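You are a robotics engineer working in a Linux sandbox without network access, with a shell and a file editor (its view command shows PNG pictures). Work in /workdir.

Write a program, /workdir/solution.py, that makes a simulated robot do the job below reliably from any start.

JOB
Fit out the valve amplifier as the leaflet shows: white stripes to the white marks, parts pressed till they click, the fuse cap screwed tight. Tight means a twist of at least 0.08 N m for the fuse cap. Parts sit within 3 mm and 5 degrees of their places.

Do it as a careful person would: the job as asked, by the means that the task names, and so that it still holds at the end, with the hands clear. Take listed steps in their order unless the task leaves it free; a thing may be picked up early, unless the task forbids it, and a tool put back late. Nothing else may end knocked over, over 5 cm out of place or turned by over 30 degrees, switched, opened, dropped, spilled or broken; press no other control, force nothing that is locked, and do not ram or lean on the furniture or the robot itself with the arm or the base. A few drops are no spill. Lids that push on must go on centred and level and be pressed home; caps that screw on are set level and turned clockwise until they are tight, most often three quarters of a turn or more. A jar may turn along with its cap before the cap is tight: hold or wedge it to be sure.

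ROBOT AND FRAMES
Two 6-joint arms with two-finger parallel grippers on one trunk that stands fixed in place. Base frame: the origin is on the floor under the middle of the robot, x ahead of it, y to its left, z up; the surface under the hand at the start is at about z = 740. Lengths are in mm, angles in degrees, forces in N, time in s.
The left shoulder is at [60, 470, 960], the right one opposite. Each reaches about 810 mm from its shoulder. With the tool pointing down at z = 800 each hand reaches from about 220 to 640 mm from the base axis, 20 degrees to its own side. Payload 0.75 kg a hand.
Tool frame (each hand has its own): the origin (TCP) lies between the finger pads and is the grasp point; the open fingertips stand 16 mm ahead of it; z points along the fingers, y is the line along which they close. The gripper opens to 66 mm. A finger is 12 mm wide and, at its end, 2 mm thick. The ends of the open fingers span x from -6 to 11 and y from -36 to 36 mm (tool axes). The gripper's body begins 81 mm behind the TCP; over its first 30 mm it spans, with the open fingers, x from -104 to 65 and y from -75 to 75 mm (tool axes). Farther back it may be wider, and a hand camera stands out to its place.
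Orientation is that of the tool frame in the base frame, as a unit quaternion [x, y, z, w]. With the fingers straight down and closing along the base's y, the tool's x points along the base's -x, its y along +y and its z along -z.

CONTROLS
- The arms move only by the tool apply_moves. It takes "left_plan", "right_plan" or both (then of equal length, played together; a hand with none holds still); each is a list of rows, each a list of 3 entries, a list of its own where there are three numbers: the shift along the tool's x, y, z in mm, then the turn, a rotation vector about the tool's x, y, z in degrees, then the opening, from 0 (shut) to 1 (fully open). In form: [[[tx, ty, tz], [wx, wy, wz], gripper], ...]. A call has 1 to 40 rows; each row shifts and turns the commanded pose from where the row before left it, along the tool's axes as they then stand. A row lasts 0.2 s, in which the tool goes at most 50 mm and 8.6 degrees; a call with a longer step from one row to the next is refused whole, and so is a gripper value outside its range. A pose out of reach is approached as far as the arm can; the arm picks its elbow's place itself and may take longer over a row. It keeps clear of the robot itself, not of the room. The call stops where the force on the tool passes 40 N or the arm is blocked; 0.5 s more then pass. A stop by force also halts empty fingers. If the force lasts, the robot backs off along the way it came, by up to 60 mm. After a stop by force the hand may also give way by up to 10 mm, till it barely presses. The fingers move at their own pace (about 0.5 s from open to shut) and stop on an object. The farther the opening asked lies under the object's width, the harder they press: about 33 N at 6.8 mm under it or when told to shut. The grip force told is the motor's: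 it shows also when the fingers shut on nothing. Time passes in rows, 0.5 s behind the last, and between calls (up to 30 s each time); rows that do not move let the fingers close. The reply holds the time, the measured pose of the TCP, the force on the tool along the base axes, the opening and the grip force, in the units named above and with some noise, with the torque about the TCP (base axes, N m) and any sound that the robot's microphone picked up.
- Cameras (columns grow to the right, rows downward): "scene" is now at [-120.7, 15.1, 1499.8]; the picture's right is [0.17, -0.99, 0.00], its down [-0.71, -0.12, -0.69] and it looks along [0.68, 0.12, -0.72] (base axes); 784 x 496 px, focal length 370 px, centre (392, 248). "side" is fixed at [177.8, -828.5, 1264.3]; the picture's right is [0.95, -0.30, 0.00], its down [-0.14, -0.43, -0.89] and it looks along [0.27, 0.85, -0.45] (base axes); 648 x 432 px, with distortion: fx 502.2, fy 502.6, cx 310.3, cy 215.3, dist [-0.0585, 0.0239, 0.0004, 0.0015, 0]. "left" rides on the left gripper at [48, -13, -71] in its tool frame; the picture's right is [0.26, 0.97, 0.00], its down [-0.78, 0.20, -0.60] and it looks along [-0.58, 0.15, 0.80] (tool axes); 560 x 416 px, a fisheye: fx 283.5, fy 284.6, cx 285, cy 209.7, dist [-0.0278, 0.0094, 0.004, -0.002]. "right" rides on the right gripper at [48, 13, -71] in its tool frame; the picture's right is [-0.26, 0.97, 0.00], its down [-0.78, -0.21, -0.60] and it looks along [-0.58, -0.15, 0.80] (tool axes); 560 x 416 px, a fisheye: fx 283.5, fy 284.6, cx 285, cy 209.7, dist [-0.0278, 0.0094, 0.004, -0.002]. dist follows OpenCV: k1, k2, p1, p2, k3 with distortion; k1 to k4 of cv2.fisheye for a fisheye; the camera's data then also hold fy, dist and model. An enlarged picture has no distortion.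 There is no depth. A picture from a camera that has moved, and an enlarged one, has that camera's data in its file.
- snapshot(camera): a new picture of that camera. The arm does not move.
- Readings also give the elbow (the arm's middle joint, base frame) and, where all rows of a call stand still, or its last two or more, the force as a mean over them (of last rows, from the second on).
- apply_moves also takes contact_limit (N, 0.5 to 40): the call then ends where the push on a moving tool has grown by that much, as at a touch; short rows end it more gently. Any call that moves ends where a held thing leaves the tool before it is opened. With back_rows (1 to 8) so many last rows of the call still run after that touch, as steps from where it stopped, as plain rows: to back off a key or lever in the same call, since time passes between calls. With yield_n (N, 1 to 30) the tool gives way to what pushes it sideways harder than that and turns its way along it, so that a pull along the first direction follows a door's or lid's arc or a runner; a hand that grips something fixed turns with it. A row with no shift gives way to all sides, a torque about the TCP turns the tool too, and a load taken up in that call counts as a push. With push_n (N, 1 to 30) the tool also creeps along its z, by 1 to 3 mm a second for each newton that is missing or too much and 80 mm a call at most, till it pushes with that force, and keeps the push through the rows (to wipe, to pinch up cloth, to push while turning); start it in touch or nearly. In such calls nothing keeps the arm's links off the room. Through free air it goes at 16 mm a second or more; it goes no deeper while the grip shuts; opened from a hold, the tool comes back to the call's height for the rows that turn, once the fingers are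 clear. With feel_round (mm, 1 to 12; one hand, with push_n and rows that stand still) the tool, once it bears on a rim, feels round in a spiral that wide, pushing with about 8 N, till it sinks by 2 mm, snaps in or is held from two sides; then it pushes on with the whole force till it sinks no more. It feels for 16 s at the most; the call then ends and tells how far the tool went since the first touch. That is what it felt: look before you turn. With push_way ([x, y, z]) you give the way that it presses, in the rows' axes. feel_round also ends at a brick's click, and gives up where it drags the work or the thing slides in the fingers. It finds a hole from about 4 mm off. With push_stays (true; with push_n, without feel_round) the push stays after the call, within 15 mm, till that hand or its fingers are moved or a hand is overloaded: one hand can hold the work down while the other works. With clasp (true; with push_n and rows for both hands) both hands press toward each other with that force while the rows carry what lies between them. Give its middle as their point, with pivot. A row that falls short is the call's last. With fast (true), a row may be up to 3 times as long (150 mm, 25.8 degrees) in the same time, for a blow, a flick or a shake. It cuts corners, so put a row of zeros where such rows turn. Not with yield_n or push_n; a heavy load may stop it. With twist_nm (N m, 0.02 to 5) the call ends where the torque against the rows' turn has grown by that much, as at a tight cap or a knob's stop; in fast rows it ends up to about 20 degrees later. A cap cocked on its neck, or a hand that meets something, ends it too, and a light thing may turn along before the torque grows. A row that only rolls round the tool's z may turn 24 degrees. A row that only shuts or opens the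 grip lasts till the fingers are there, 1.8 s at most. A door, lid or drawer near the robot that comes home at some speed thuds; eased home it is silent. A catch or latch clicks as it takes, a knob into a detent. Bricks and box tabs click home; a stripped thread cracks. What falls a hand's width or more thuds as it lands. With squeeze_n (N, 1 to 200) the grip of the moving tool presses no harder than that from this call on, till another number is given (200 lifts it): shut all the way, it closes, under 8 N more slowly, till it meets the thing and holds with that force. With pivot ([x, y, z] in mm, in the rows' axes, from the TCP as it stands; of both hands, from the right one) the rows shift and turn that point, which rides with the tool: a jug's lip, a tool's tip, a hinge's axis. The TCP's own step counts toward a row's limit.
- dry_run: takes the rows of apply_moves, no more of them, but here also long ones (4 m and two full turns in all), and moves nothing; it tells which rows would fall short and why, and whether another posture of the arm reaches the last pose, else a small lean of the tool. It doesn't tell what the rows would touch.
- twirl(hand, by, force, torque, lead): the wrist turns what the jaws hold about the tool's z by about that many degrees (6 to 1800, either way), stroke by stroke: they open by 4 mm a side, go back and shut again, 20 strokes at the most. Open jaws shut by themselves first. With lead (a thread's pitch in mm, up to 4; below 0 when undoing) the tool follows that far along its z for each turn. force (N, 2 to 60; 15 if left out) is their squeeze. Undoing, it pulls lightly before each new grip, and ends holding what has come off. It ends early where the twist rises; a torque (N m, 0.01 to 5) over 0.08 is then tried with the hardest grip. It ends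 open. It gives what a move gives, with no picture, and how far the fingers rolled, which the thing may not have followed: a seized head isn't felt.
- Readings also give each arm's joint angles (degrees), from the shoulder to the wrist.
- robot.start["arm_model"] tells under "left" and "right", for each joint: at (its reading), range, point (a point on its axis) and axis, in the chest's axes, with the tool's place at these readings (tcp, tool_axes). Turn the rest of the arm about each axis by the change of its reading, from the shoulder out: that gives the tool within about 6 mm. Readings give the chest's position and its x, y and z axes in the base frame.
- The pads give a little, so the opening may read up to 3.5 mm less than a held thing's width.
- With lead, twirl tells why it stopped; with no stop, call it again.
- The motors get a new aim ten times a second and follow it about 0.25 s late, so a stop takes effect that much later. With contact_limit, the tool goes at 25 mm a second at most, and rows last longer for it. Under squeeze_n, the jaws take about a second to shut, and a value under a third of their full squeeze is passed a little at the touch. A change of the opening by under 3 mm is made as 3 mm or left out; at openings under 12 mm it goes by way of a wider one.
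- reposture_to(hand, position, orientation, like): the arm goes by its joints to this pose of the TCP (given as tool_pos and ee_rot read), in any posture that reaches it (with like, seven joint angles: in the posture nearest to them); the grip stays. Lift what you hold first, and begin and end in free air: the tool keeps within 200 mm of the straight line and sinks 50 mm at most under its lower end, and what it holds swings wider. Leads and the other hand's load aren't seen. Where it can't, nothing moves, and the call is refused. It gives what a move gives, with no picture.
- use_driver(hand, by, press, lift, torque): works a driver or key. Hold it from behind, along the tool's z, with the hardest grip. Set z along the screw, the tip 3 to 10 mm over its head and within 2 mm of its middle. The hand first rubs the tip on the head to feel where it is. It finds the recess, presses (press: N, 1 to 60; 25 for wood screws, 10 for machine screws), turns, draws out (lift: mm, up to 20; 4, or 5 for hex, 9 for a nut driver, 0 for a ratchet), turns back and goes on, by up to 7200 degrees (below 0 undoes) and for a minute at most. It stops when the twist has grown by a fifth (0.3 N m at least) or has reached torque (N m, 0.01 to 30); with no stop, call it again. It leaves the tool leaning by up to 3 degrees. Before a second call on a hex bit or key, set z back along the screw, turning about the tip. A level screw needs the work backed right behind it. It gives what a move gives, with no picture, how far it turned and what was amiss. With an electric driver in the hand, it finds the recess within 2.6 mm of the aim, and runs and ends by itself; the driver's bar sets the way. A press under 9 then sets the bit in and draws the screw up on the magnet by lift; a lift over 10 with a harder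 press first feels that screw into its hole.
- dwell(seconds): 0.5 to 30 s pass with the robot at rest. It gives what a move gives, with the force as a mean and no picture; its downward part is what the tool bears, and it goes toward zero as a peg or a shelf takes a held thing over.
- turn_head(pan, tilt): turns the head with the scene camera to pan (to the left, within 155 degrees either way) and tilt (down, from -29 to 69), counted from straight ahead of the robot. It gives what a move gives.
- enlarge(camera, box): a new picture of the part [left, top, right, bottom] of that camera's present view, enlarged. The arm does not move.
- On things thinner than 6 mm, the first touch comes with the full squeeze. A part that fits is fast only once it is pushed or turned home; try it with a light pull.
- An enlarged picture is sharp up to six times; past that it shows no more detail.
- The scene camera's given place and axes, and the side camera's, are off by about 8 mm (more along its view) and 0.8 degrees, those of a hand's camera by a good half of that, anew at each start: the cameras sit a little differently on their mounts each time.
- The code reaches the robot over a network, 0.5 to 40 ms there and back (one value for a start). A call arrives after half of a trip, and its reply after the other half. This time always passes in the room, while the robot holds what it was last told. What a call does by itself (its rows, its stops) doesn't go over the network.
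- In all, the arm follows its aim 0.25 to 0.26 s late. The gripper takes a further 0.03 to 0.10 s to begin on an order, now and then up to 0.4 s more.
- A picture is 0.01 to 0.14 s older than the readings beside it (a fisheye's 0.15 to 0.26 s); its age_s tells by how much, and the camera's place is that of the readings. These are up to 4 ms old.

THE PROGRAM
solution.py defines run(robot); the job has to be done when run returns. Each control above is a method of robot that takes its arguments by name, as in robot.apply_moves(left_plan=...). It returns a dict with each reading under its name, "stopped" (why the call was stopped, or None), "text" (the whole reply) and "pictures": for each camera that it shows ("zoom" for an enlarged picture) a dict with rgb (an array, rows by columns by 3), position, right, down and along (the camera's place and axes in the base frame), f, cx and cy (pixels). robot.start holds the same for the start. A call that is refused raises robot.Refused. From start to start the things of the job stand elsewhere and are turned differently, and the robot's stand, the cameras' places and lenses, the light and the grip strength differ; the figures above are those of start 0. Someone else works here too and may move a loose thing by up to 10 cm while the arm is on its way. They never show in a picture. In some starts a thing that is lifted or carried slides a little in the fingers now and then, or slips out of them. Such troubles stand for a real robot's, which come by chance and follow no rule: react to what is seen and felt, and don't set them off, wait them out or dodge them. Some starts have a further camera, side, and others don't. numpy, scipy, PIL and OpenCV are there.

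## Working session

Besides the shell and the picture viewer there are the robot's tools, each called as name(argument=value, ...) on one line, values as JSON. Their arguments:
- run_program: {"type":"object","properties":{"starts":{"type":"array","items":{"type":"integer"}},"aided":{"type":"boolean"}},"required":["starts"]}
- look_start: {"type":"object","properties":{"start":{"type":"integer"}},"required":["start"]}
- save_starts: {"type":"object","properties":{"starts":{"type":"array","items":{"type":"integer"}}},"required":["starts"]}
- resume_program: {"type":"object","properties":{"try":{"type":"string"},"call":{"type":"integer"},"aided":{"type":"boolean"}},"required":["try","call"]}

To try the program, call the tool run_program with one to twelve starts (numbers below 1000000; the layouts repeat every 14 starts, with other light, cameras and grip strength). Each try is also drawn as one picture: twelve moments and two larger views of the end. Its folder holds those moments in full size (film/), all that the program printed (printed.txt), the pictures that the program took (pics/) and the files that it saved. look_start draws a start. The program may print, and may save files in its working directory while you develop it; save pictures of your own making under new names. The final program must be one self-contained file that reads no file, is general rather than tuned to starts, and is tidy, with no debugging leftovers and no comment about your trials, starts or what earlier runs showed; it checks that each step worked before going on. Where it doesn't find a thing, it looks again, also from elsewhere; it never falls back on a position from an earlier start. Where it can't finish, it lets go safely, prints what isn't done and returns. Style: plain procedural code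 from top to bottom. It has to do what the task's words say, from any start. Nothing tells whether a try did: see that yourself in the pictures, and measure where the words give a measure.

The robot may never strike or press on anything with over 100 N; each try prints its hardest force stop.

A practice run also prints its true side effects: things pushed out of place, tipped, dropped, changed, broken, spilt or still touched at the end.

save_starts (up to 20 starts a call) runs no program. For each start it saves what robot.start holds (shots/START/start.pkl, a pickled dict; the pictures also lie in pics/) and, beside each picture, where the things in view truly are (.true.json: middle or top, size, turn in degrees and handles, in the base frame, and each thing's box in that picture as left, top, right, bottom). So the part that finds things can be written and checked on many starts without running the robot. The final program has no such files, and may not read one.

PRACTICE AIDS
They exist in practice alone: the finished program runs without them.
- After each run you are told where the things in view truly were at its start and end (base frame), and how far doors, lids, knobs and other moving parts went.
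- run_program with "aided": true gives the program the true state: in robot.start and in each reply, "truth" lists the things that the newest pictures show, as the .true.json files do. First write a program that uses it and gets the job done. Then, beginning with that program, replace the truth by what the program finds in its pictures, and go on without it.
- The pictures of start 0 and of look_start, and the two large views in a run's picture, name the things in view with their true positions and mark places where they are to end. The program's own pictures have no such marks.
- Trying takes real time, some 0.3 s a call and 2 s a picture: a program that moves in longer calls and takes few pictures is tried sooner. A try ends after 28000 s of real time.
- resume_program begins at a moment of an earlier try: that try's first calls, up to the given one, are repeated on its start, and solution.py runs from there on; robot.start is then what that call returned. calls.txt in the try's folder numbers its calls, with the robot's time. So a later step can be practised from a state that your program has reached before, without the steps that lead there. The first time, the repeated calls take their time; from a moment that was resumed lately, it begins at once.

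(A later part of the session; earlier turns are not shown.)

```bash
cd /workdir; cat src/80_fit.py src/90_run.py
```

```text
# ---------------------------------------------------------------------------------------------
# Fitting parts
# ---------------------------------------------------------------------------------------------
FEELING = np.vstack([np.zeros((3, 3)), ring_points(1, 0, 4)[[0, 2, 1, 3]], ring_points(1.8, 0, 5)])
TRIES = 3
TIGHT = 0.14        # N m


def loose(kind):
    """The loose parts of a kind; one that has fallen on the chassis comes first."""
    if not any(part.kind is kind for part in world.loose):
        search(kind)
    parts = [part for part in world.loose if part.kind is kind]
    return [part for part in parts if on_deck(kind, part.pose)] or parts


def take(job):
    """Get a part into a hand that can fit it: directly, by way of the other hand, or after setting it down anew."""
    seats = {hand: seat_grasps(hand, job) for hand in HANDS}
    for detour in (7, 14, 22, 30):
        def choose(hand, part):
            if not upright(part):
                return picks_across(hand, part)
            moves = picks_to_move(hand, part) if job.kind is not FUSE else []
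            for option in moves:
                option.cost += seats[hand][1].min(initial=5) + detour
            return picks_to_fit(hand, part, seats[hand]) + moves

        make_room(loose(job.kind), choose)
        option = pick_up(loose(job.kind), choose)
        passed = not upright(option.part) and pass_on(option.hand, job)
        hand = OTHER[option.hand] if passed else option.hand
        if option.fits or passed and job.kind in LONG + [FUSE]:
            return hand
        set_down(hand, job)
    raise Trouble(f"no hand can fit the {job.kind.name}")


def seat_view(camera, job):
    """A view of the chassis round a job's seat."""
    around = np.clip(job.pose[:3, 3] * [1, 1, 0] + ring_points(110, 0, 8), (-150, -100, 0), (150, 100, 0))
    return chassis_view(camera, world.chassis, np.vstack([around, ball(carry(job.pose, Z * (job.rims[0] + 30)), 25)]))


def chassis_fit(view, job):
    loads = [solid for hand, arm in arms.items() if arm.load for solid in placed(tool(hand), solids_of(arm.load))]
    return fit([Record(**{**vars(view), "covers": view.covers + loads})], chassis_outline, world.chassis,
               freedom(world.chassis @ job.pose, (4, 4, 3), (1, 1, 1)), 4)


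def chassis_seen(hand, job):
    """The chassis' pose as a hand's camera shows it round a job's seat."""
    found = chassis_fit(seat_view(hand, job), job)
    if found.score < 0.4:
        raise Trouble("the chassis is not where it was")
    return found.pose


def views_of_load(hand, job):
    """The chassis' pose, and views of the load over it from the hand and from the head that agree on that pose."""
    check_hold(hand)
    chassis, load = chassis_seen(hand, job), arms[hand].load
    views = [part_view(hand, load.kind, tool(hand) @ load.pose, 10), seat_view("scene", job)]
    found = chassis_fit(views[1], job)
    views[1].camera = chassis @ inv(found.pose) @ views[1].camera
    for view in views:
        view.covers += placed(chassis, CHASSIS_SOLIDS + bodies(world.fitted))
    return chassis, views[:1 + (found.score > 0.4)]


def line_up(hand, job):
    """Bring the load over its seat, and tell the seat's pose on the chassis, turned as suits the arm."""
    load = arms[hand].load
    if job.kind.pins:
        find_stripe(hand, np.arange(-157.5, 180, 45), 2)
    spins = np.array([rz(spin) for spin in SPINS.get(job.kind, [0])])
    cost = seat_costs(hand, job, spins @ inv(load.pose))
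    if not np.isfinite(cost.min()):
        load.tries = TRIES
        raise Trouble(f"the seat of the {job.kind.name} is out of reach")
    place = job.pose @ spins[cost.argmin()]
    park(OTHER[hand])
    travel(hand, posture(hand, world.chassis @ place @ shift(z=job.rims[0] + 16) @ inv(load.pose), 0), 2)
    return place


def height_over(hand, seat):
    return (inv(seat) @ tool(hand) @ arms[hand].load.pose)[2, 3]


def bear_down(hand, seat, height, force=0):
    """Move the load down its seat's axis to a height, pressing with a force on top of that."""
    load = arms[hand].load
    path = line(hand, seat @ shift(z=height_over(hand, seat)) @ inv(load.pose), seat @ shift(z=height) @ inv(load.pose), 2)
    pushes = [jacobian(hand, q, load.pose[:3, 3])[:, :3] @ (-force * seat[:3, 2]) for q in path]
    play({hand: rows_along(hand, path, pushes)})
    return height_over(hand, seat)


def sinks_past(hand, seat, rim):
    """Lower the load gently along the seat's axis; tell whether it goes past the height of a rim."""
    load = arms[hand].load
    above = seat @ shift(z=rim + 3.5) @ inv(load.pose)
    straight(hand, above, 5)
    settle_at(hand, above, load.pose[:3, 3], 0.5, 4)
    return any(bear_down(hand, seat, rim - 3.5, force) < rim - 2 for force in (0, 2, 4))


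def pass_rim(hand, job, place, rim):
    """Get the load past a rim, measuring it anew after each miss; tell the seat's pose."""
    load = arms[hand].load
    for offset in FEELING:
        chassis, views = views_of_load(hand, job)
        pose, score = load_seen(hand, views)
        if score < 0.25:
            raise Trouble(f"the {load.kind.name} is not to be seen in the hand")
        shifted, load.pose = differs(load.kind, pose, load.pose, 12, 10), pose
        if shifted:
            raise Trouble(f"the {load.kind.name} has shifted in the hand")
        seat = chassis @ place @ shift(*offset)
        if sinks_past(hand, seat, rim):
            chassis, views = views_of_load(hand, job)
            pose, score = load_seen(hand, views)
            miss = inv(chassis @ place) @ tool(hand) @ pose
            if score > 0.25 and norm(miss[:2, 3]) < 4 and miss[2, 3] < rim and angle(miss[:3, 2], Z) < 12:
                return seat @ rz(-heading(miss[:3, 0]) * (load.kind in KNOBS))
        straight(hand, seat @ shift(z=rim + 12) @ inv(load.pose), 4, 2)
    raise Trouble(f"the {load.kind.name} does not go into its seat")


def press_home(hand, job, seat, forces):
    """Press the load into its seat, harder and harder, till it clicks or, if it has no click, is down."""
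    height = bear_down(hand, seat, job.stop - 2)
    for force in forces:
        if "snap" in state.heard or height < job.stop + (-6 if job.clicks else 1):
            break
        height = bear_down(hand, seat, max(height - 5, job.stop - 4), force)
    bear_down(hand, seat, height - 0.5, 5 * job.clicks)


def press_on_top(job):
    """Press a part that stands in its seat home with shut fingertips."""
    rows, holds = grasps([job.kind.height], range(-36, 37, 6), range(0, 360, 15), [TIP[2]])
    poses = world.chassis @ job.pose @ shift(z=8) @ holds
    best = {hand: best_pose(hand, poses, (rows[:, 1] / 12) ** 2, 0, [lifted(35), lifted(-10)]) for hand in HANDS}
    hand = min(HANDS, key=lambda hand: best[hand][1])
    if best[hand][1] > 40:
        raise Trouble(f"the top of the {job.kind.name} is out of reach")
    park(OTHER[hand])
    grip(hand, 0)
    travel(hand, posture(hand, shift(z=35) @ poses[best[hand][0]], 0), 2)
    seat, hold = chassis_seen(hand, job) @ job.pose, holds[best[hand][0]]
    straight(hand, seat @ shift(z=job.stop + 10) @ hold, 6)
    settle_at(hand, seat @ shift(z=job.stop + 10) @ hold, TIP)
    arms[hand].load = Record(pose=inv(hold))
    try:
        press_home(hand, job, seat, (8, 14, 20, 25, 29) if job.clicks else (5,))
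    finally:
        arms[hand].load = None
    withdraw(hand)
    return hand


def seat_error(camera, job):
    """How far above its seat the camera shows a fitted part; infinite if it doesn't show it there."""
    T = world.chassis @ job.pose @ shift(z=job.stop)
    view = part_view(camera, job.kind, T, 45)
    view.covers += placed(world.chassis, CHASSIS_SOLIDS + [solid for other in world.fitted if other is not job
                                                           for solid in solids_of(other)])
    found = fit([view], job.kind.outline, T, freedom(T, (1.5, 1.5, 4), (1, 1, 0)), 4)
    return (inv(T) @ found.pose)[2, 3] if found.score > 0.3 else np.inf


def seat_part(hand, job):
    """Put the load into its seat, press it in and let go."""
    load = arms[hand].load
    load.tries += 1
    place = line_up(hand, job)
    state.heard = ""
    for rim in job.rims:
        seat = pass_rim(hand, job, place, rim)
    world.fitted.append(job)
    try:
        press_home(hand, job, seat, (5, 10, 15, 20, 25) if job.clicks else (4,))
    finally:
        arms[hand].load = None
        map_room()
    grip(hand, load.width + 10)
    withdraw(hand)


def fit_part(job):
    """Fit a part and make sure that it is home: by its click, or if it has none, by the look of it."""
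    hand = next((hand for hand in HANDS if arms[hand].load), None)
    if job not in world.fitted:
        hand = hand or take(job)
        seat_part(hand, job)
    for _ in range(3):
        if job.clicks and "snap" in state.heard:
            return
        error = seat_error(hand, job) if hand else np.inf
        if error > 3.5:
            park(*HANDS)
            error = min(error, seat_error("scene", job))
        if error < 3.5 and not job.clicks:
            return
        if error > 10:
            world.fitted.remove(job)
            raise Trouble(f"the {job.kind.name} is not in its seat")
        hand = press_on_top(job)
    raise Trouble(f"the {job.kind.name} does not go home")


def tighten(job):
    """Screw the cap down, stroke by stroke, till two strokes running end at a twist that makes it tight."""
    holds = np.array([job.pose @ shift(z=19) @ rz(-turn) @ DOWN @ shift(*-PAD) for turn in np.arange(0, 360, 7.5)])
    hand = min(HANDS, key=lambda hand: np.median(strain(posture(hand, world.chassis @ holds))))

    def stroke(chassis):
        path = posture(hand, chassis @ holds, 0)
        path = np.roll(path, -np.nan_to_num(np.abs(path[:, 5] + 146 * SIDE[hand]), nan=360).argmin(), 0)[:40]
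        if np.isnan(path).any():
            raise Trouble("the fuse cap is out of reach")
        return path

    park(OTHER[hand])
    arms[hand].opening = 40
    travel(hand, stroke(shift(z=40) @ world.chassis)[0], 2)
    path, stops = stroke(chassis_seen(hand, job)), 0
    start = forward(hand, path[0])
    straight(hand, start, 6)
    for _ in range(8):
        follow({hand: paced(hand, [joints(hand), path[0]], spin=8.2)})
        settle_at(hand, start, PAD, 1, 3)
        if grip(hand, 0, 28) < 2 * CAP.radius - 6:
            raise Trouble("the fuse cap is not on its holder")
        stops = stops + 1 if play({hand: rows_along(hand, path[1:])}, twist_nm=TIGHT) else 0
        grip(hand, 38)
        if stops == 2:
            return withdraw(hand)
    raise Trouble("the fuse cap does not get tight")


# ---------------------------------------------------------------------------------------------
# The job, in the leaflet's order: the part, its place, the height of its foot when it is home
# and the heights above that at which it has to pass a rim.
# ---------------------------------------------------------------------------------------------
STEPS = ([(COVER, TRANSFORMER, 0, (51, 40)), (FUSE, FUSE_HOLDER, 0, (20,)), (CAP, FUSE_HOLDER, 12, (20,))]
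         + [(CAPACITOR, place, 0, (12,)) for place in CLAMPS]
         + [(SMALL, socket[:2], 12.7, (10,)) for socket in SOCKETS[:2]] + [(BROWN, SOCKETS[4][:2], 17, (14,))]
         + [(SCREEN, socket[:2], 0, (69, 13)) for socket in SOCKETS[:2]]
         + [(LARGE, socket[:2], 17, (14,)) for socket in SOCKETS[2:4]]
         + [(kind, SHAFTS[i], 3, (13,)) for kind, i in ((BLACK_KNOB, 1), (GREY_KNOB, 0), (GREY_KNOB, 2))])
JOBS = [Record(kind=kind, pose=shift(*place, z), rims=rims, stop=6 * (kind is CAP), clicks=kind not in (COVER, FUSE, CAP))
        for kind, place, z, rims in STEPS]


def get_bearings():
    for attempt in range(3):
        try:
            calibrate()
            return survey()
        except Exception as trouble:
            print(f"Trouble: {trouble}.")
            follow({hand: paced(hand, [joints(hand), HOME[hand]]) for hand in HANDS})
    raise Trouble("the chassis and its trays are not to be seen")


def clear_the_way(goal):
    """Move the parts that the chassis would push along."""
    stand, way = (hull(np.vstack([carry(T, FOOTPRINT + z * Z) for T in poses for z in (50, -50)]))
                  for poses in ([world.chassis], [world.chassis, goal]))
    for part in list(world.loose):
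        points = carry(part.pose, part.kind.points)
        if gap(points, [way]) < min(8, gap(points, [stand]) - 4) and best_pick([part], picks_to_move):
            set_down(pick_up([part], picks_to_move).hand, keep_off=[way])


def draw_up(tolerance):
    """Bring the chassis to where the hands can work on it, if it is farther off than that."""
    goal = chassis_goal()
    if way_to_go(world.chassis, goal) > tolerance:
        clear_hands()
        clear_the_way(goal)
        slide_chassis(goal)
        survey()


def clear_hands(keep=False):
    """Take the hands off whatever they are at and park them; they may keep a part that is ready to be fitted."""
    for hand, arm in arms.items():
        if not arm.load or arm.width < max(arm.load.width - 6, 1):
            arm.load = None
            grip(hand, arm.width + 12)
    for hand, arm in sorted(arms.items(), key=lambda item: item[1].load is not None):
        for _ in range(3):
            if clearance(arm_points(hand, joints(hand), arm.width, arm.load)[None])[0] < 12:
                withdraw(hand, 35)
        if arm.load and not (keep and 0 < arm.load.tries < TRIES):
            set_down(hand)
        park(hand)


def persist(step, *arguments):
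    """Do a step; after a trouble, clear the hands, look everything over and try again."""
    for attempt in range(8):
        try:
            if attempt:
                clear_hands(keep=True)
                moved = check_chassis()
                survey()
                if moved > 30 and step is not draw_up:
                    draw_up(60)
            return step(*arguments)
        except Exception as trouble:
            print(f"Trouble: {trouble}.")
    raise Trouble("a step failed again and again")


def run(robot):
    undone = [f"the {job.kind.name} is not fitted" for job in JOBS]
    undone.insert(3, "the fuse cap is not screwed tight")
    try:
        begin(robot)
        get_bearings()
        persist(draw_up, 30)
        for job in JOBS:
            for step in [fit_part] + [tighten] * (job.kind is CAP):
                persist(step, job)
                undone.pop(0)
    except Exception as trouble:
        print(f"Giving up: {trouble}.")
    for _ in range(3):
        try:
            clear_hands()
            break
        except Exception as trouble:
            print(f"Trouble: {trouble}.")
    print("Not done: " + "; ".join(undone) + "." if undone else "The amplifier is fitted out.")
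```

```bash
cd /workdir; cat src/50_find.py src/55_room.py
```

```text
# ---------------------------------------------------------------------------------------------
# Finding the parts
# ---------------------------------------------------------------------------------------------
def plan_view(views, low, high, parts=(), scale=4 / 3):
    """Pictures taken from one place, joined and redrawn as a camera there sees the table that looks straight down;
    low and high are the corners (x, y) and scale the pixels to a millimetre. Known things are covered up."""
    width, height = np.round((np.array(high) - low) * scale).astype(int)
    xs, ys = low[0] + (np.arange(width) + 0.5) / scale, high[1] - (np.arange(height) + 0.5) / scale
    total, weights = np.zeros((height, width, 3), np.float32), np.zeros((height, width), np.float32)
    for view in views:
        for rows in np.array_split(np.arange(height), 12):
            pixels = project(view, np.stack(np.meshgrid(xs, ys[rows], [LYING]), -1)[:, :, 0])
            weight = np.clip(np.minimum(pixels, view.size - pixels).min(-1) / 20, 1e-4, 1)
            total[rows] += sample(view.raw, pixels) * weight[..., None]
            weights[rows] += weight
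    total /= weights[..., None]
    eye = view.camera[:3, 3]
    plan = view_of({"rgb": total, "f": scale * (eye[2] - LYING), "cx": (eye[0] - low[0]) * scale,
                    "cy": (high[1] - eye[1]) * scale}, frame(eye) @ rx(180))
    body, *features = chassis_solids()
    plan.free, plan.covers = (weights > 0.05).astype(np.float32), [body]
    cover_up(plan, view.robot + features + bodies(parts))
    return plan


def cover_up(plan, solids, left=0):
    """Leave the solids' places in a plan view out of the search: wholly, or with some left, for edges only."""
    covered = np.zeros(plan.free.shape, np.uint8)
    for solid in solids:
        if (solid.points[:, 2] < plan.camera[2, 3] - 20).all():
            corners = cv2.convexHull(np.round(project(plan, solid.points)).astype(np.int32))
            cv2.fillConvexPoly(covered, corners, 1)
            cv2.polylines(covered, [corners], True, 1, 4)
    plan.free[covered > 0] *= left


def soft(value, zero, one):
    return np.clip((value - zero) / (one - zero), 0, 1)


def disc(radius):
    return cv2.getStructuringElement(cv2.MORPH_ELLIPSE, (2 * radius + 1, 2 * radius + 1))


def colours(view):
    """For each colour that the parts have, how much (0 to 1) each pixel is of it."""
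    if "colours" not in view.maps:
        r, g, b = np.log(view.rgb + 8).transpose(2, 0, 1)
        light = view.rgb.mean(2) / TABLE_GREY
        green, blue = soft(g - np.maximum(r, b), 0.06, 0.17), soft(b - np.maximum(r, g), 0.25, 0.5)
        plain = soft(np.maximum(np.maximum(r, g), b) - np.minimum(np.minimum(r, g), b), 0.45, 0.28)
        grey = plain * (1 - green)
        smooth = cv2.GaussianBlur(g, (0, 0), 2)
        shaded = soft(np.hypot(*np.gradient(smooth)), 0.002, 0.007)
        view.maps["colours"] = {
            "blue": blue, "yellow": soft(np.minimum(r, g) - b, 0.6, 0.9) * soft(r - g, 0.55, 0.4),
            "rust": soft(r - g, 0.35, 0.6) * soft(g - b, 0, 0.18), "dark": soft(light, 0.75, 0.5) * grey,
            "grey": grey * soft(light, 0.3, 0.5), "glass": plain * soft(light, 1.15, 0.85) * soft(light, 0.25, 0.4),
            "shaded": cv2.blur(shaded, (5, 5)), "pale": grey * soft(light, 1.2, 1.45), "green": green}
    return view.maps["colours"]


def paint_points(kind, T, eye):
    """For each of the part's colours, points in its middle that should show it."""
    across = unit(np.cross(T[:3, 2], eye - T[:3, 3]))
    return [(colour, np.array([T[:3, 3] + z * T[:3, 2] + s * half * across
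                               for z in np.linspace(z0, z1, 5) for s in (-1, 0, 1)]))
            for colour, z0, z1, half in kind.paint]


def paint_score(plan, kind, T):
    score = 1
    for colour, points in paint_points(kind, T, plan.camera[:3, 3]):
        pixels = project(plan, points)
        seen = inside(plan, pixels) & (sample(plan.free, pixels) > 0.1)
        score *= 0.1 + 0.9 * (sample(colours(plan)[colour], pixels) @ seen) / max(seen.sum(), 5)
    return score ** (1 / len(kind.paint))


def resting(kind, stance, x, y, yaw):
    """The pose of a part on a mat whose middle is over x, y."""
    if stance == "lying":
        return shift(x, y, MAT + 0.95 * kind.radius) @ rz(yaw) @ ry(90) @ shift(z=-kind.height / 2)
    T = shift(x, y, MAT + 1.15 * kind.pins) @ rz(yaw)
    return flipped(kind, T) if stance == "inverted" else T


def flipped(kind, T):
    return T @ shift(z=kind.height) @ ry(180)


def yaws_of(kind, stance):
    """The turns about the vertical in which a part at rest looks different."""
    if stance == "lying" or kind is COVER:
        return range(0, 180 if kind in (COVER, SCREEN, FUSE) else 360, 10)
    return range(0, 360, 20) if kind in KNOBS and stance == "standing" else [0]


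def slid_sum(layers, cells, weights, rows, columns, border):
    """The weighted sum of the layers' values at the cells, for every shift in rows and columns."""
    total = np.zeros((len(rows), len(columns)), np.float32)
    for layer, (i, j), weight in zip(layers, np.clip(cells, -border, border) + border, weights):
        total += weight * layer[rows[0] + j:rows[-1] + 1 + j, columns[0] + i:columns[-1] + 1 + i]
    return total


def rough_places(plan, kind, stance, count, cell=4, border=60):
    """The likeliest poses of a part in a plan view, by sliding its outline and colours over it."""
    eye = plan.camera[:3, 3]
    shrink = lambda image: np.pad(cv2.blur(image, (cell, cell))[cell // 2::cell, cell // 2::cell], border)
    free = shrink(np.floor(plan.free))
    edges = np.pad(edge_maps(plan, cell), [(0, 0)] + [(border - 1, border - 1)] * 2) * free + 0.1 * (1 - free)
    paints = {colour: shrink(colours(plan)[colour] * np.ceil(plan.free)) for colour, *_ in kind.paint}
    height, width = np.array(edges.shape[1:]) - 2 * border
    blocks = lambda n: np.array_split(np.arange(n), int(n * cell / max(0.22 * plan.f, 55)) + 1)
    yaws = yaws_of(kind, stance)
    score = np.zeros((len(yaws), height, width), np.float32)
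    whole = Record(**{**vars(plan), "free": None, "covers": [], "size": plan.size + 2000, "centre": plan.centre + 1000})
    level = carry(resting(kind, stance, 0, 0, 0), Z * kind.height / 2)[2]
    for rows, columns in itertools.product(blocks(height), blocks(width)):
        pixel = np.array([columns.mean(), rows.mean()]) * cell + cell // 2
        around = np.s_[rows[0] + border - 15:rows[-1] + border + 15, columns[0] + border - 15:columns[-1] + border + 15]
        if any((layer[around] > 0.4).sum() < 3 for layer in paints.values()):
            continue
        for k, yaw in enumerate(yaws):
            T = resting(kind, stance, *on_level(plan, pixel, level)[:2], yaw)
            to_cells = lambda pixels: np.round((pixels - pixel) / cell).astype(int)
            traced = trace(whole, kind.outline, T, np.zeros((1, 6)))
            edge = slid_sum([edges[i] for i in edge_layers(traced)], to_cells(traced.pixels - 1000),
                            traced.weight / traced.weight.sum(), rows, columns, border)
            for colour, points in paint_points(kind, T, eye):
                edge = edge * (0.1 + slid_sum([paints[colour]] * 15, to_cells(project(plan, points)), [0.06] * 15,
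                                              rows, columns, border)) ** (1 / len(kind.paint))
            score[k, rows[0]:rows[-1] + 1, columns[0]:columns[-1] + 1] = edge
    places = []
    for _ in range(count):
        k, j, i = np.unravel_index(score.argmax(), score.shape)
        if score[k, j, i] > 0.02:
            x, y, _ = on_level(plan, np.array([i, j]) * cell + cell // 2, level)
            places.append(resting(kind, stance, x, y, yaws[k]))
        alike = np.arange(k - 3, k + 4) % len(yaws) if kind in LONG + [COVER] else slice(None)
        score[alike, max(j - 4, 0):j + 5, max(i - 4, 0):i + 5] = -1
    return places


def middle_of(kind, T):
    return carry(T, Z * kind.height / 2)


def leeway(kind, stance, T, slide, rise, swing=7):
    """How a part at rest may differ from the pose T."""
    middle = middle_of(kind, T)
    if stance == "lying":
        return freedom(frame(middle) @ rz(heading(T[:3, 2])), (slide, slide, rise), (0, 6, swing))
    lean = 5 if kind.pins else 2 if kind is COVER else 0.7
    return freedom(frame(middle), (slide, slide, rise), (lean, lean, swing * (len(yaws_of(kind, stance)) > 1)))


def floor_under(point):
    return MAT if any((np.abs(carry(inv(T), point)[:2]) < (160, 140)).all() for T in world.trays) else TABLE


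def on_deck(kind, T):
    return (np.abs(carry(inv(world.chassis), middle_of(kind, T))[:2]) < (148, 98)).all()


def matched(view, kind, stance, T, tries=0, slide=4, rise=None):
    """The part as it fits a view near T, with scores of 0 to 1 for its edges alone and with its colours."""
    found = fit([view], kind.outline, T, leeway(kind, stance, T, slide, rise or 1.2 + 1.3 * (stance == "lying")), tries)
    whole = kind.outline(carry(inv(found.pose), view.camera[:3, 3]))[:, 9].sum()
    edges = min(found.score, found.support / (0.6 * whole))
    score = edges * paint_score(view, kind, found.pose)
    if kind is FUSE and stance == "lying":      # so small a thing is easily matched by chance
        score *= score
    return Record(kind=kind, stance=stance, pose=found.pose, edges=edges, score=score)


def on_its_floor(plan, kind, T):
    """The pose T, which is meant for a mat, moved along the line of sight to what the part rests on."""
    ray = middle_of(kind, T) - plan.camera[:3, 3]
    high, low = (shift(*ray * (floor - MAT) / ray[2]) @ T for floor in (DECK, floor_under(middle_of(kind, T))))
    return high if on_deck(kind, high) else low


def solids_of(part):
    return placed(part.pose, part.kind.solids)


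def bodies(parts):
    return [solids_of(part)[0] for part in parts]


def overlaps(part, solids):
    axis = carry(part.pose, np.outer(np.linspace(0.15, 0.85, 6) * part.kind.height, Z))
    return any(depth_outside(solid, axis).min() < 0.3 * part.kind.radius for solid in solids)


def near_stand(kind, T):
    return norm(world.stands[kind is FUSE][:, :2] - T[:2, 3], axis=1).min() < 4 + kind.radius


def candidates(plan, kind, stances, count):
    """Parts of a kind that the plan view may show."""
    found = []
    for stance in stances:
        places = [on_its_floor(plan, kind, T) for T in rough_places(plan, kind, stance, count)]
        if stance == "standing" and kind.pins:
            places = [T for T in places if near_stand(kind, T)]
        quick = sorted([(matched(plan, kind, stance, T), T) for T in places], key=lambda pair: -pair[0].score)
        found += [part for part, _ in quick]
        found += [matched(plan, kind, stance, T, 4) for part, T in quick[:count // 2] if part.score > 0.1]
    return found


def likeliest(found, wanted, others):
    """The best candidates, so many of each kind, that overlap neither each other, nor some other parts, nor the
    chassis. One counts for less where a hand has failed to find its like."""
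    taken, wanted, kept = chassis_solids() + bodies(others), list(wanted), []
    failures = lambda part: sum(other.kind is part.kind and overlaps(part, bodies([other])) for other in world.refuted)
    found = [Record(**{**vars(part), "score": part.score * 0.55 ** failures(part)}) for part in found]
    for part in sorted(found, key=lambda part: -part.score):
        if part.kind in wanted and part.score > 0.2 and not overlaps(part, taken + bodies(kept)):
            wanted.remove(part.kind)
            kept.append(part)
    return kept


def is_clear(part):
    """Whether a part's score is one that chance doesn't give."""
    return part.score > (0.38 if part.kind in LONG else 0.55) or part.edges > 0.7 and part.score > 0.35


def patches(mask):
    """The pixels of a mask's largest patches, the largest first."""
    _, labels, sizes, _ = cv2.connectedComponentsWithStats(mask.astype(np.uint8))
    return [np.argwhere(labels == 1 + i)[:, ::-1] for i in np.argsort(-sizes[1:, 4])[:6]]


def squared(points):
    """The four poses of the level rectangle round some points."""
    (x, y), _, turn = cv2.minAreaRect(points[:, :2].astype(np.float32))
    return [shift(x, y, points[0, 2]) @ rz(turn + quarter) for quarter in (0, 90, 180, 270)]


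def find_trays(plan):
    """The two trays and their ring stands."""
    mat = cv2.morphologyEx((colours(plan)["green"] > 0.5).astype(np.uint8), cv2.MORPH_OPEN, disc(9))
    mat = cv2.morphologyEx(mat, cv2.MORPH_CLOSE, disc(16))
    left = np.arange(len(mat))[:, None] < project(plan, world.chassis[:3, 3])[1]
    trays = []
    for half, stands, guesses in ((left, STANDS, world.trays[:1]), (~left, FUSE_STAND, world.trays[1:])):
        guesses += [T for patch in patches(mat * half)[:1] for T in squared(on_level(plan, patch[::7], MAT))]
        if not guesses:
            raise Trouble("a tray is not in view")
        edges = tray_edges(stands)
        found = [fit([plan], lambda eye: edges, T, freedom(T, (6, 6, 0), (0, 0, 2))) for T in guesses]
        trays.append(max(found, key=lambda f: f.support).pose)
    world.trays, world.stands, world.tray_solids = trays, [], []
    for T, stands in zip(trays, (STANDS, FUSE_STAND)):
        world.stands.append(carry(T, [(x, y, 0) for x, y, *_ in stands]))
        solids = placed(T, TRAY_SOLIDS + [drum(r, 0, h, (x, y)) for x, y, r, _, h in stands])
        world.tray_solids += solids
        cover_up(plan, solids[1:5] + solids[5:] * (stands is STANDS), 0.4)


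def bench():
    """The span (in y) of the table that the trays and what lies between them take up."""
    edges = np.vstack([carry(T, TRAY_SOLIDS[0].points) for T in world.trays])[:, 1]
    return edges.min(), edges.max()


def find_leaflet(plan):
    """The leaflet, which stands at the back of the table."""
    pale = cv2.erode(cv2.morphologyEx(colours(plan)["pale"], cv2.MORPH_CLOSE, disc(2)), disc(4))
    pages = [on_level(plan, patch[::5], TABLE) for patch in patches(pale > 0.5) if len(patch) > 900]
    pages, world.backdrop = [page for page in pages if page[:, 0].min() > 680], []
    if pages:
        paper = np.vstack(pages)
        world.backdrop = [hull(np.vstack([paper + offset for offset in ([-6, 0, 0], [150, 0, 0], [150, 0, 300], [54, 0, 300])]))]
        cover_up(plan, [hull(np.vstack([paper + 15 * X, paper + [150, 0, 1]]))])


def find_parts(plan, wanted, former=()):
    """The loose parts (so many of each kind) in a plan view: first those that show clearly in their usual stances,
    then the best of the rest, in any stance or as they were seen before."""
    parts, wanted, doubtful = [], list(wanted), []
    for kind in [kind for kind in SEARCH_ORDER if kind in wanted]:
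        found = candidates(plan, kind, STANCES[kind][0], 6 + 3 * wanted.count(kind))
        if kind is FUSE:        # it hardly shows, but its stand does
            found = [matched(plan, FUSE, "standing", resting(FUSE, "standing", *world.stands[1][0, :2], 0), 0, 1)]
            found[0].score += 0.45 * inside(plan, project(plan, found[0].pose[:3, 3]))
        doubtful += found
        for part in filter(is_clear, likeliest(found, wanted, parts)):
            cover_up(plan, bodies([part]))
            wanted.remove(kind)
            parts.append(part)
    for kind in set(wanted):
        doubtful += candidates(plan, kind, sum(STANCES[kind], []), 9)
    low, high = bench()
    doubtful = [part for part in doubtful if low - 20 < middle_of(part.kind, part.pose)[1] < high + 20]
    doubtful += [Record(**{**vars(part), "score": 0.33}) for part in former]
    return parts + likeliest(doubtful, wanted, parts)


# ---------------------------------------------------------------------------------------------
# Keeping clear. What is on the table is a map of heights, also kept grown by several margins.
# ---------------------------------------------------------------------------------------------
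MAP_CORNER, MAP_SIZE = np.array([100, -700]), np.array([850, 1450])
MARGINS = (0, 1, 2, 3, 5, 8, 12, 20)
PALM_POINTS = {hand: np.vstack([skin(hull(s.points + 5 * np.sign(s.points - s.middle)), 20) for s in PALM[hand]])
               for hand in HANDS}
FINGER_POINTS = np.array([(x, y, z) for z in (16.5, 13, 9, 4, -2, -9, -17, -26, -36, -48, -60)
                          for sizes in [[np.interp(-z, -FINGER[:, 0], column) for column in FINGER.T]]
                          for x in np.linspace(*sizes[1:3], 3) for y in sizes[3:]])
HOME = {hand: posture(hand, shift(270, -SIDE[hand] * 500, 1030) @ rz(SIDE[hand] * 10) @ DOWN) for hand in HANDS}


def chassis_solids():
    return placed(world.chassis, CHASSIS_SOLIDS + [solid for part in world.fitted for solid in solids_of(part)])


def map_room(*left_out):
    """Draw the maps of heights anew, without some loose parts."""
    top = np.full(MAP_SIZE, TABLE, np.float32)
    loose = [solid for part in world.loose if part not in left_out for solid in solids_of(part)]
    for solid in chassis_solids() + world.tray_solids + world.backdrop + loose:
        low, high = (np.clip(corner[:2] - MAP_CORNER + extra, 0, MAP_SIZE).astype(int)
                     for corner, extra in ((solid.points.min(0), 0), (solid.points.max(0), 2)))
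        x, y = (np.arange(low[i], high[i]) + MAP_CORNER[i] for i in (0, 1))
        a, b, c, d = solid.planes.T
        c = np.where(np.abs(c) < 1e-6, 1e-6, c)
        levels = -(x[:, None, None] * a + y[:, None] * b + d) / c
        above, below = levels[..., c > 0].min(-1), levels[..., c < 0].max(-1)
        patch = top[low[0]:high[0], low[1]:high[1]]
        patch[:] = np.maximum(patch, np.where(above >= below, above, 0))
    world.heights = [top]
    for margin in range(1, MARGINS[-1] + 1):
        top = cv2.dilate(top, disc(1) if margin % 2 else np.ones((3, 3), np.uint8)) + np.float32(0.4)
        world.heights += [top] if margin in MARGINS else []


def clearance(points):
    """For each set of points, the widest margin that it keeps, or minus how deep it sinks in."""
    cells = np.clip(np.round(points[..., :2] - MAP_CORNER).astype(int), 0, MAP_SIZE - 1)
    cells, z = cells[..., 0] * MAP_SIZE[1] + cells[..., 1], points[..., 2]
    room = np.minimum((z - world.heights[0].ravel()[cells]).min(-1), 0)
    for margin, heights in zip(MARGINS[1:], world.heights[1:]):
        free = room >= 0
        room[free] = np.where((z[free] > heights.ravel()[cells[free]]).all(-1), margin, room[free])
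    return room


def crowding(room):
    """The cost of so small a clearance."""
    return np.interp(room, [-12, -4, 0, 1, 2, 3, 5, 8], [60, 16, 5, 3, 1.8, 1, 0.3, 0])


def hand_points(hand, width):
    finger = FINGER_POINTS + [0, width / 2, 0]
    return np.vstack([finger, finger * [1, -1, 1], PALM_POINTS[hand]])


def arm_points(hand, q, width, load=None):
    """Points of the hand, of what it holds and round the forearm."""
    frames = links(hand, q)
    held = [carry(frames[-1] @ load.pose, load.kind.points)] if load else []
    return np.vstack([carry(frames[-1], hand_points(hand, width)), *held, carry(frames[2] @ ry(90), FOREARM_POINTS)])


FOREARM_POINTS = np.vstack([ring_points(42, z, 8) for z in range(0, 340, 30)])


def arm_solids(hand, q, width, load=None):
    T = forward(hand, q)
    return hand_solids(hand, T, width) + forearm_solids(hand, q) + (placed(T, solids_of(load)) if load else [])


def way_is_free(hand, corners, width, load, others):
    """Whether the arm keeps clear of the table's things, the trunk and some other solids along the way."""
    path = np.vstack([corners[0], paced(hand, corners, 20, 5)])
    points = np.array([arm_points(hand, q, width, load) for q in path])
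    travelled = np.r_[0, np.cumsum(norm(np.diff(points[:, :len(FINGER_POINTS)], axis=0), axis=2).max(1))]
    away = np.array([travelled, travelled[-1] - travelled])
    for kept, wanted in ((clearance(points), 20), (gap(points[:, ::2], others), 35)):
        if (kept < np.minimum((kept[[0, -1], None] + 0.1 * away - 4).min(0), wanted)).any():
            return False
    ahead = points[:, :-len(FOREARM_POINTS), 0].min(1)
    return ahead.min() > min(60, ahead[0] - 5, ahead[-1] - 5)


def raised(hand, q, height):
    """The posture with the tool so much higher, and nearer to the shoulder if need be."""
    T = shift(z=height) @ forward(hand, q)
    inward = unit((SHOULDER[hand] - T[:3, 3]) * [1, 1, 0])
    found = posture(hand, np.array([shift(*inward * d) @ T for d in range(0, 100, 10)]))
    return next((p for p in found if np.abs(p - q).max() < 70), q)


def travel(hand, goal, rest=1):
    """Take the arm to a posture by a free way."""
    if np.isnan(goal).any():
        raise Trouble("a place is out of reach")
    start, arm, other = joints(hand), arms[hand], arms[OTHER[hand]]
    others = arm_solids(OTHER[hand], joints(OTHER[hand]), other.width, other.load)
    ways = [[raised(hand, start, a), raised(hand, goal, b)] for a, b in
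            ((0, 0), (50, 0), (0, 50), (60, 60), (120, 50), (50, 120), (130, 130), (200, 200))]
    ways += [[raised(hand, start, a), HOME[hand], raised(hand, goal, a)] for a in (0, 70, 150)]
    chance = np.random.default_rng(0)
    for height in np.tile([0, 70, 140], 25):
        via = (start + goal) / 2 + chance.normal(size=6) * [25, 20, 20, 35, 20, 50]
        via = np.clip(via, LOWEST + [9, 9, 30, 9, 14, 9], HIGHEST - 9)
        ways.append([raised(hand, start, height), via, raised(hand, goal, height)])
    for way in ways:
        if way_is_free(hand, [start, *way, goal], arm.width, arm.load, others):
            return follow({hand: paced(hand, [start, *way, goal])}, rest)
    raise Trouble("there is no free way for the arm")


def park(*hands):
    for hand in hands:
        if np.abs(joints(hand) - HOME[hand]).max() > 5:
            travel(hand, HOME[hand])


def withdraw(hand, height=40):
    """Take the hand straight up, or else back, as far as it reaches."""
    T = tool(hand)
    for goal in (shift(z=height) @ T, shift(z=height / 2) @ T @ shift(z=-height / 2), T @ shift(z=-height)):
        if np.abs(posture(hand, goal, 1) - joints(hand)).max() < 50:
            return straight(hand, goal, 10, 0)
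```

```bash
cd /workdir; cat dev/wrap.py dev/drop3.py dev/x1.py dev/go.sh dev/lg.sh; cat src/35_hand.py
```

```text
# ======================= development wrappers =======================
import pickle, time, os, sys, io, contextlib, traceback, builtins
np.set_printoptions(precision=1, suppress=True, linewidth=220)
cv2.setNumThreads(1)
KINDS={k.name:k for k in SEARCH_ORDER}
def d6(T): return np.r_[T[:3,3],turn_of(T)]
DEV=Record(calls=0,views=0,out=None,ims=[],truth=None)
def log(*a):
    DEV.out.write('%6.1f #%d '%(state.reading['time'] if hasattr(state,'reading') else 0,DEV.calls)+' '.join(('%.2f'%x if isinstance(x,float) else str(x)) for x in a)+'\n'); DEV.out.flush()
def print(*a):
    e=sys.exc_info()[1]
    if e is not None and not isinstance(e,Trouble): log('EXCEPTION',traceback.format_exc()); builtins.print('EXCEPTION')
    log('PRINT',*a); builtins.print(*a)
class Proxy:
    def __init__(s,r): s.r=r; s.start=r.start; s.Refused=r.Refused
    def __getattr__(s,n):
        f=getattr(s.r,n)
        def g(**k):
            DEV.calls+=1
            r=f(**k)
            odd=[l for l in r['text'].splitlines() if not any(l.startswith(p) for p in ('stops so far','time','left joints','right joints','left_','right_','chest','head pan','truth'))] if n not in('enlarge','snapshot') else []
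            if odd or r.get('stopped'): log('  TEXT',n,r.get('stopped'),' | '.join(odd)[:400])
            if 'truth' in r: DEV.truth=r['truth']
            return r
        return g
class Pk(pickle.Pickler):
    def persistent_id(s,o):
        if isinstance(o,Record) and hasattr(o,'profile'): return o.name
    def reducer_override(s,o):
        if isinstance(o,Record): return (dict,(),None,None,iter([kv for kv in vars(o).items() if kv[0]!='view']+[('__rec__',1)]))
        return NotImplemented
class Up(pickle.Unpickler):
    def persistent_load(s,n): return KINDS[n]
def revive(o,memo):
    if id(o) in memo: return memo[id(o)]
    if isinstance(o,dict):
        if '__rec__' in o:
            r=memo[id(o)]=Record(); vars(r).update({k:revive(v,memo) for k,v in o.items() if k!='__rec__'}); return r
        return {k:revive(v,memo) for k,v in o.items()}
    if isinstance(o,(list,tuple)): return type(o)(revive(v,memo) for v in o)
    return o
def dump(o,name):
    with open(name,'wb') as f: Pk(f).dump(o)
def undump(name): return revive(Up(open(name,'rb')).load(),{})
def snapshot_state():
    return dict(state={k:v for k,v in vars(state).items() if k not in('robot','reading','lenses')},lenses={c:{k:(v if k!='rgb' else v.shape) for k,v in l.items()} for c,l in state.lenses.items()},
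                world={k:v for k,v in vars(world).items() if k!='heights'},arms=arms,calls=DEV.calls,views=DEV.views)
def checkpoint(tag):
    dump(snapshot_state(),'ck%04d.pkl'%DEV.calls); log('CHECKPOINT',tag)
def restore(name):
    D=undump(name); vars(state).update(D['state']); vars(world).update(D['world']); arms.update(D['arms'])
    state.lenses={c:{**l,'rgb':np.zeros(l['rgb'],np.uint8)} for c,l in D['lenses'].items()}
    DEV.calls,DEV.views=D['calls'],D['views']
    world.fitted=[next(j for j in JOBS if j.kind is f.kind and np.allclose(j.pose,f.pose)) for f in world.fitted]
    if not hasattr(state,'gains'): state.gains=pickle.load(open(os.path.dirname(name)+'/gains.pkl','rb'))
    for p in world.loose: p.edges=0
    if hasattr(world,'backdrop'): map_room()
def overlay(view,items):
    im=np.ascontiguousarray(np.clip(view.raw,0,255).astype(np.uint8)).copy()
    for outline,T,col in items:
        for p in trace(view,outline,T,np.zeros((1,6))).pixels: cv2.circle(im,(int(p[0]*16),int(p[1]*16)),13,col,-1,cv2.LINE_AA,4)
    return im
def keep_image(name,im): cv2.imwrite(name,im[...,::-1],[cv2.IMWRITE_JPEG_QUALITY,92])
_look,_fit=look,fit
def look(camera,points):
    v=_look(camera,points); DEV.views+=1; v.id=DEV.views; v.items=[]; v.cam=camera
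    os.makedirs('v',exist_ok=True)
    dump(dict(png=cv2.imencode('.png',np.clip(np.asarray(v.raw)+.5,0,255).astype(np.uint8))[1],camera=v.camera,f=v.f,centre=v.centre,covers=v.covers,cam=camera,tools={h:tool(h) for h in HANDS},loads={h:arms[h].load for h in HANDS},
              chassis=getattr(world,'chassis',None),fitted=world.fitted,loose=world.loose,by=sys._getframe(1).f_code.co_name,call=DEV.calls),'v/%03d.pkl'%v.id)
    return v
def fit(views,outline,T,twists,*a,**k):
    r=_fit(views,outline,T,twists,*a,**k); v=views[0]
    if hasattr(v,'id'):
        who=sys._getframe(1).f_code.co_name
        if who!='matched': log('  fit v%d %s %s score %.2f sup %d'%(v.id,v.cam,who,r.score,r.support),'moved',d6(inv(T)@r.pose))
        for v in views:
            im=overlay(v,[(outline,r.pose,(255,255,0))]); cv2.putText(im,'%d %s %.2f'%(v.id,who,r.score),(4,16),0,.55,(255,255,0),1,cv2.LINE_AA); keep_image('v/%03d.jpg'%v.id,im)
            dump(dict(T=T,pose=r.pose,covers=v.covers,camera=v.camera),'v/%03d_%s.pkl'%(v.id,who))
    return r
_find_parts=find_parts
def find_parts(plan,wanted,*a):
    t=time.process_time(); parts=_find_parts(plan,wanted,*a); plan.free=None
    keep_image('survey%04d.jpg'%DEV.calls,np.rot90(overlay(plan,[(p.kind.outline,p.pose,(255,255,0)) for p in parts]+[(lambda e,st=st:tray_edges(st),T,(255,0,0)) for T,st in zip(world.trays,(STANDS,FUSE_STAND))])))
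    log('survey %.0fs'%(time.process_time()-t),len(parts),'of',len(wanted),' '.join('%s/%s%d(%d,%d)'%(p.kind.name[:7],p.stance[0],p.score*100,*p.pose[:2,3]) for p in parts)); return parts
def traced(name,show=lambda r,*a,**k:''):
    f=globals()[name]
    def g(*a,**k):
        t=time.process_time(); r=f(*a,**k); log(name,[x if isinstance(x,(str,int)) else round(x,1) for x in a if isinstance(x,(str,int,float))],show(r,*a,**k),'cpu %.1f'%(time.process_time()-t)); return r
    globals()[name]=g
def force(h): return np.array(state.reading[h+'_wrist_force'])
def _init(s,*a): Exception.__init__(s,*a); log('TROUBLE',*a,'in',[f.name for f in traceback.extract_stack()[-7:-1] if f.name!='g'])
Trouble.__init__=_init
def session(body):
    def run(robot):
        DEV.out=open('out.txt','w')
        try: body(Proxy(robot))
        except Exception: log('CRASH',traceback.format_exc()); builtins.print('CRASH',traceback.format_exc()[-300:])
        log('END cpu',time.process_time())
    return run
def resume(robot,name):
    state.robot=robot; restore(name); note(robot.start)
def true_offset(kind,seat_local,tag=''):
    if 'truth' not in state.robot.start: return
    tr=state.robot.snapshot(camera='scene').get('truth')
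    if not tr: return
    tr=tr if isinstance(tr,list) else tr['things']
    ch=[t for t in tr if 'chassis' in t['name']][0]; C=shift(*ch['centre'][:2],DECK)@rz(ch['yaw'])
    own=[t for t in tr if t['name'].endswith(kind.name)]
    if not own: return log('TRUE none')
    t=min(own,key=lambda t:norm((carry(inv(C@seat_local),t['centre']))[:2]))
    log('TRUE',tag,kind.name,'foot',carry(inv(C@seat_local),t['centre'])-Z*(kind.height-kind.pins)/2,'yaw',wrap(t['yaw']-ch['yaw']),'tilt',t['tilt'])
# scenario: the first pick of some parts ends in a drop
def drop_run(jobs,kinds):
    todo=list(kinds); inner=pick_up
    def dropping(parts,choose):
        o=inner(parts,choose); k=o.part.kind
        if k in todo and getattr(DEV,'job',None) is not None and DEV.job.kind is k:
            todo.remove(k); h=o.hand; r=np.random.default_rng(int(abs(o.part.pose[0,3])*1000)); T=tool(h); n=r.integers(2,5)
            way=unit(unit((SHOULDER[h]-T[:3,3])*[1,1,0])+[0,r.normal()*.5,0]); spin=unit(r.normal(size=3))*4
            path=posture(h,np.array([shift(*(way*8+14*Z)*i)@T@turned(spin*i) for i in range(1,n+4)]),0)
            if not np.isnan(path).any():
                rows=rows_along(h,path[:n]); arms[h].opening=min(arms[h].width+10,66); rows+=rows_along(h,path[n:]); play({h:rows},3)
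            else: grip(h,arms[h].width+10)
            grip(h,0); park(h)
            tr=state.robot.snapshot(camera='scene').get('truth'); tr=tr if isinstance(tr,list) else tr['things']
            log('DROPPED',k.name,n,[(np.round(t['centre']).tolist(),round(t['yaw']),round(t['tilt'])) for t in tr if t['name'].endswith(k.name)])
            raise Trouble('dropped on purpose')
        return o
    globals()['pick_up']=dropping
    @session
    def run(robot):
        begin(robot); get_bearings(); persist(draw_up,30)
        for j in jobs:
            try: limited(fit_part,JOBS[j])
            except Trouble:
                log('FAILED',JOBS[j].kind.name)
                try: clear_hands()
                except Trouble: pass
        clear_hands()
    return run
def limited(step,*arguments):
    for attempt in range(6):
        try:
            if attempt: clear_hands(keep=True); check_chassis(); survey()
            return step(*arguments)
        except Exception as trouble: print(f"Trouble: {trouble}.")
    raise Trouble('failed')
_rev=cap_is_reversed
def cap_is_reversed(view,T):
    r=_rev(view,T); lying=abs(T[2,2])<.5; log('  reversed',r,'lying' if lying else ''); return r!=lying
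run=drop_run([1],[FUSE])
def truth_of(name):
    tr=state.robot.snapshot(camera='scene').get('truth'); tr=tr if isinstance(tr,list) else tr['things']
    return [(np.round(t['centre'],1).tolist(),round(t['yaw']),round(t['tilt'])) for t in tr if t['name'].endswith(name)]
def close_on(hand,kind,T,width):
    for sq in (5,10,15,20,26,200):
        w=grip(hand,0,sq); v=part_view(hand,kind,T,20)
        log('squeeze',sq,'w',w,'gf',state.reading[hand+'_grasp_force'],'F',force(hand),truth_of(kind.name),d6(tool(hand)))
    raise SystemError
@session
def run(robot):
    resume(robot,'/workdir/runs/039_start203/ck0089.pkl')
    take(JOBS[0])
#!/bin/bash
# go.sh RUNDIR CALL [extra args]
cd /workdir; printf "run=go_on('%s/ck%04d.pkl'%s)\n" $1 $2 "${3:+,$3}" > /tmp/go.py; sh dev/build.sh dev/tr.py /tmp/go.py
#!/bin/bash
# lg.sh run start [grep]  : short log
cd /workdir; cat runs/$1_start$2/out.txt | sed 's/np.float64//g; s/array//g; s/ cpu 0\..//; s/  */ /g; s/\[ /[/g; s/ \]/]/g; s/^ //' | cut -c1-${W:-190}


# ---------------------------------------------------------------------------------------------
# The hand, in the tool frame
# ---------------------------------------------------------------------------------------------
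MOUNT = {"left": turned([-31.14, -23.95, 72.41], [48, -12.7, -71]),
         "right": turned([-25.69, -33.34, 100.74], [48, 12.7, -71])}
FINGER = np.array([(16.5, -1, 9, 0, 1.5), (0, -6.8, 12.5, 1.5, 7), (-26, -16, 18, 4, 17.5),
                   (-42, -22, 25, 4, 26), (-72, -26, 26, 3, 26)])           # z, x from, x to, y from, y to
PAD, TIP = np.array([3.5, 0, 8]), np.array([4, 0, 16.5])
PALM = {hand: [block((-24, 24), (-75, 75), (-96, -72)), block((-28, 25), (-21, 21), (-135, -96)),
               block((-108, -28), (-23, 23), (-138, -96)), drum(35, -200, -135),
               block((40, 66), (SIDE[hand] * 13 - 13, SIDE[hand] * 13 + 13), (-90, -64))] for hand in HANDS}
FINGER_SOLIDS = {s: [hull([(x, s * y, row[0]) for row in rows for x in row[1:3] for y in row[3:]])
                     for rows in (FINGER[:3], FINGER[2:])] for s in (-1, 1)}


def finger_solids(width):
    return [solid for s, solids in FINGER_SOLIDS.items() for solid in placed(shift(y=s * width / 2), solids)]


def finger_edges(width):
    """The fingers' outlines as the hand's own camera sees them."""
    rows = []
    for s in (-1, 1):
        edges = [((9.45, 1.5, 14), (14.6, 11, -10), (0, 1, 1), 1)]
        if width > 18:
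            edges += [((-1.9, 0.16, 14), (-15.85, 3.9, -26), (-1, -0.3, 0), 1),
                      ((-1, 0.25, 16.1), (7, -0.45, 17.2), (0, -1, 1), 2)]
        for a, b, bright, weight in edges:
            a, b = (np.array([a, b]) + [0, width / 2, 0]) * [1, s, 1]
            rows.append(line_edge(a, b, np.multiply(bright, [1, s, 1]), weight, 1.5))
    return np.vstack(rows)
```

```bash
cd /workdir; W=220 sh dev/lg.sh 039 204 | grep -n -i -B12 -A6 "Trouble" | head -120
```

```text
226-552.0 #321 bear_down ['left', -2] (([-0.4, -2.3, 5.2, -0.6, 0.1, 0.2]), 'F', ([-7.6, 10.3, 10.]), 'w', 28.4)
227-553.4 #322 bear_down ['left', (0.2), 5] (([-0.2, -2.1, 4.3, -0.7, -0.1, 0.1]), 'F', ([-1.2, 1.7, 11.6]), 'w', 28.4)
228-553.4 #323 TEXT apply_moves None heard: snap
229-554.7 #323 bear_down ['left', (-0.7), 10] (([-0.4, -0.6, 0.2, -0.1, 0.1, -0.]), 'F', ([-3.6, 4.6, 13.7]), 'w', 28.4)
230-555.6 #324 bear_down ['left', (-0.3), 5] (([-0.4, -0.5, 0.2, -0.1, -0.1, -0.]), 'F', ([3.9, -6.1, 10.2]), 'w', 28.4)
231-555.6 #324 press_home ['left'] heard: snap
232-557.9 #326 ======== JOB 5 small valve
233-557.9 #326 CHECKPOINT job 5
234-557.9 #326 make_room [] cpu 2.3
235-566.0 #328 look_closely v91 small valve lying 77/68l 41/24l moved [-2. -1. -1.] 0
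236-572.6 #332 close_on ['left', (20.8)] (True, 19.5)
237-572.6 #333 TEXT apply_moves stopped in row 7 (left hand): the held thing left the tool; the commanded pose is now the measured one stopped in row 7 (left hand): the held thing left the tool; the commanded pose is now the
238:575.6 #334 TROUBLE a move was stopped (stopped in row 7 (left hand): the held thing left the tool; the commanded pose is now the measured one) in ['pick_up', 'straight', 'follow', 'play', 'play', 'play']
239:575.6 #334 PRINT Trouble: a move was stopped (stopped in row 7 (left hand): the held thing left the tool; the commanded pose is now the measured one).
240-581.5 #338 fit v92 scene check_chassis score 0.91 sup 529 moved [0.1 -0.1 0. 0. 0. -0.]
241-581.5 #338 check_chassis [] ((0.3), ([342.8, 22.4, 788. , -0. , -0. , -90.5]))
242-581.5 #344 survey 11s 10 of 10 black k/s75(458,-305) brown-b/l56(600,346) large v/l60(676,374) large v/l58(723,283) screen/l56(317,239) screen/l54(348,416) small v/l54(554,316) small v/l53(516,238) grey kn/s81(341,-178) 
243-581.5 #344 ======== JOB 5 small valve
244-581.5 #344 CHECKPOINT job 5
245-581.5 #344 make_room [] cpu 1.9
--
357-814.8 #497 bear_down ['right', 6.5, 0] (([-2.2, -0.3, 11.7, 0.1, 0.5, 0.3]), 'F', ([-1.7, -0.2, 6.4]), 'w', 18.5)
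358-816.1 #498 bear_down ['right', 6.5, 2] (([-2.3, -0.3, 11.7, -0.3, 1. , -0.2]), 'F', ([-0.5, 2.8, 9.6]), 'w', 18.5)
359-817.4 #499 bear_down ['right', 6.5, 4] (([-1.5, -1.2, 11.6, -0.9, 0.9, -0.7]), 'F', ([0.4, 4.6, 12.2]), 'w', 18.5)
360-817.4 #499 sinks_past ['right', 10] False
361-819.0 #501 fit v142 right chassis_fit score 0.89 sup 105 moved [-1. 0.3 1. -0.1 -0.1 -0.]
362-819.0 #503 fit v144 scene chassis_fit score 0.88 sup 71 moved [0. -0.3 0.4 0. -0.3 0.]
363-819.0 #503 fit v143 right load_seen score 0.28 sup 13 moved [-0. -0.1 -0. -0.4 0. -0.]
364-819.0 #503 LOAD views 2 foot [-1.1 -1.9 21.6] lean [-0.1 0.4] change [-0. -0.1 -0. -0.4 0. -0.]
365-826.0 #509 bear_down ['right', 6.5, 0] (([-1.3, 0.3, 11.9, 0.5, 0.2, 0.3]), 'F', ([-1.2, 1. , 6.]), 'w', 18.5)
366-827.4 #510 bear_down ['right', 6.5, 2] (([-2.2, 0.2, 11.6, -0.2, 0.9, -0.3]), 'F', ([-0.6, 1.1, 10.]), 'w', 18.5)
367-828.7 #511 bear_down ['right', 6.5, 4] (([-2. , 0. , 11.5, -0.8, 1.1, -0.6]), 'F', ([0.3, -3.1, 11.3]), 'w', 18.5)
368-828.7 #511 sinks_past ['right', 10] False
369:830.2 #512 TROUBLE the small valve does not go into its seat in ['persist', 'fit_part', 'fit_part', 'seat_part', 'seat_part', 'pass_rim']
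370:830.2 #512 PRINT Trouble: the small valve does not go into its seat.
371-837.8 #515 fit v145 scene check_chassis score 0.91 sup 529 moved [-0. 0. 0. 0. 0. 0.]
372-837.8 #515 check_chassis [] ((0.0), ([342.8, 22.4, 788. , -0. , -0. , -90.5]))
373-837.8 #521 survey 12s 9 of 9 black k/s75(458,-305) brown-b/l56(600,346) large v/l61(676,374) large v/l58(723,283) screen/l55(317,239) screen/l54(348,416) small v/l55(554,316) grey kn/s81(341,-178) grey kn/s78(351,-363)
374-837.8 #521 ======== JOB 5 small valve
375-837.8 #521 CHECKPOINT job 5
376-837.8 #521 CHECKPOINT taken
```

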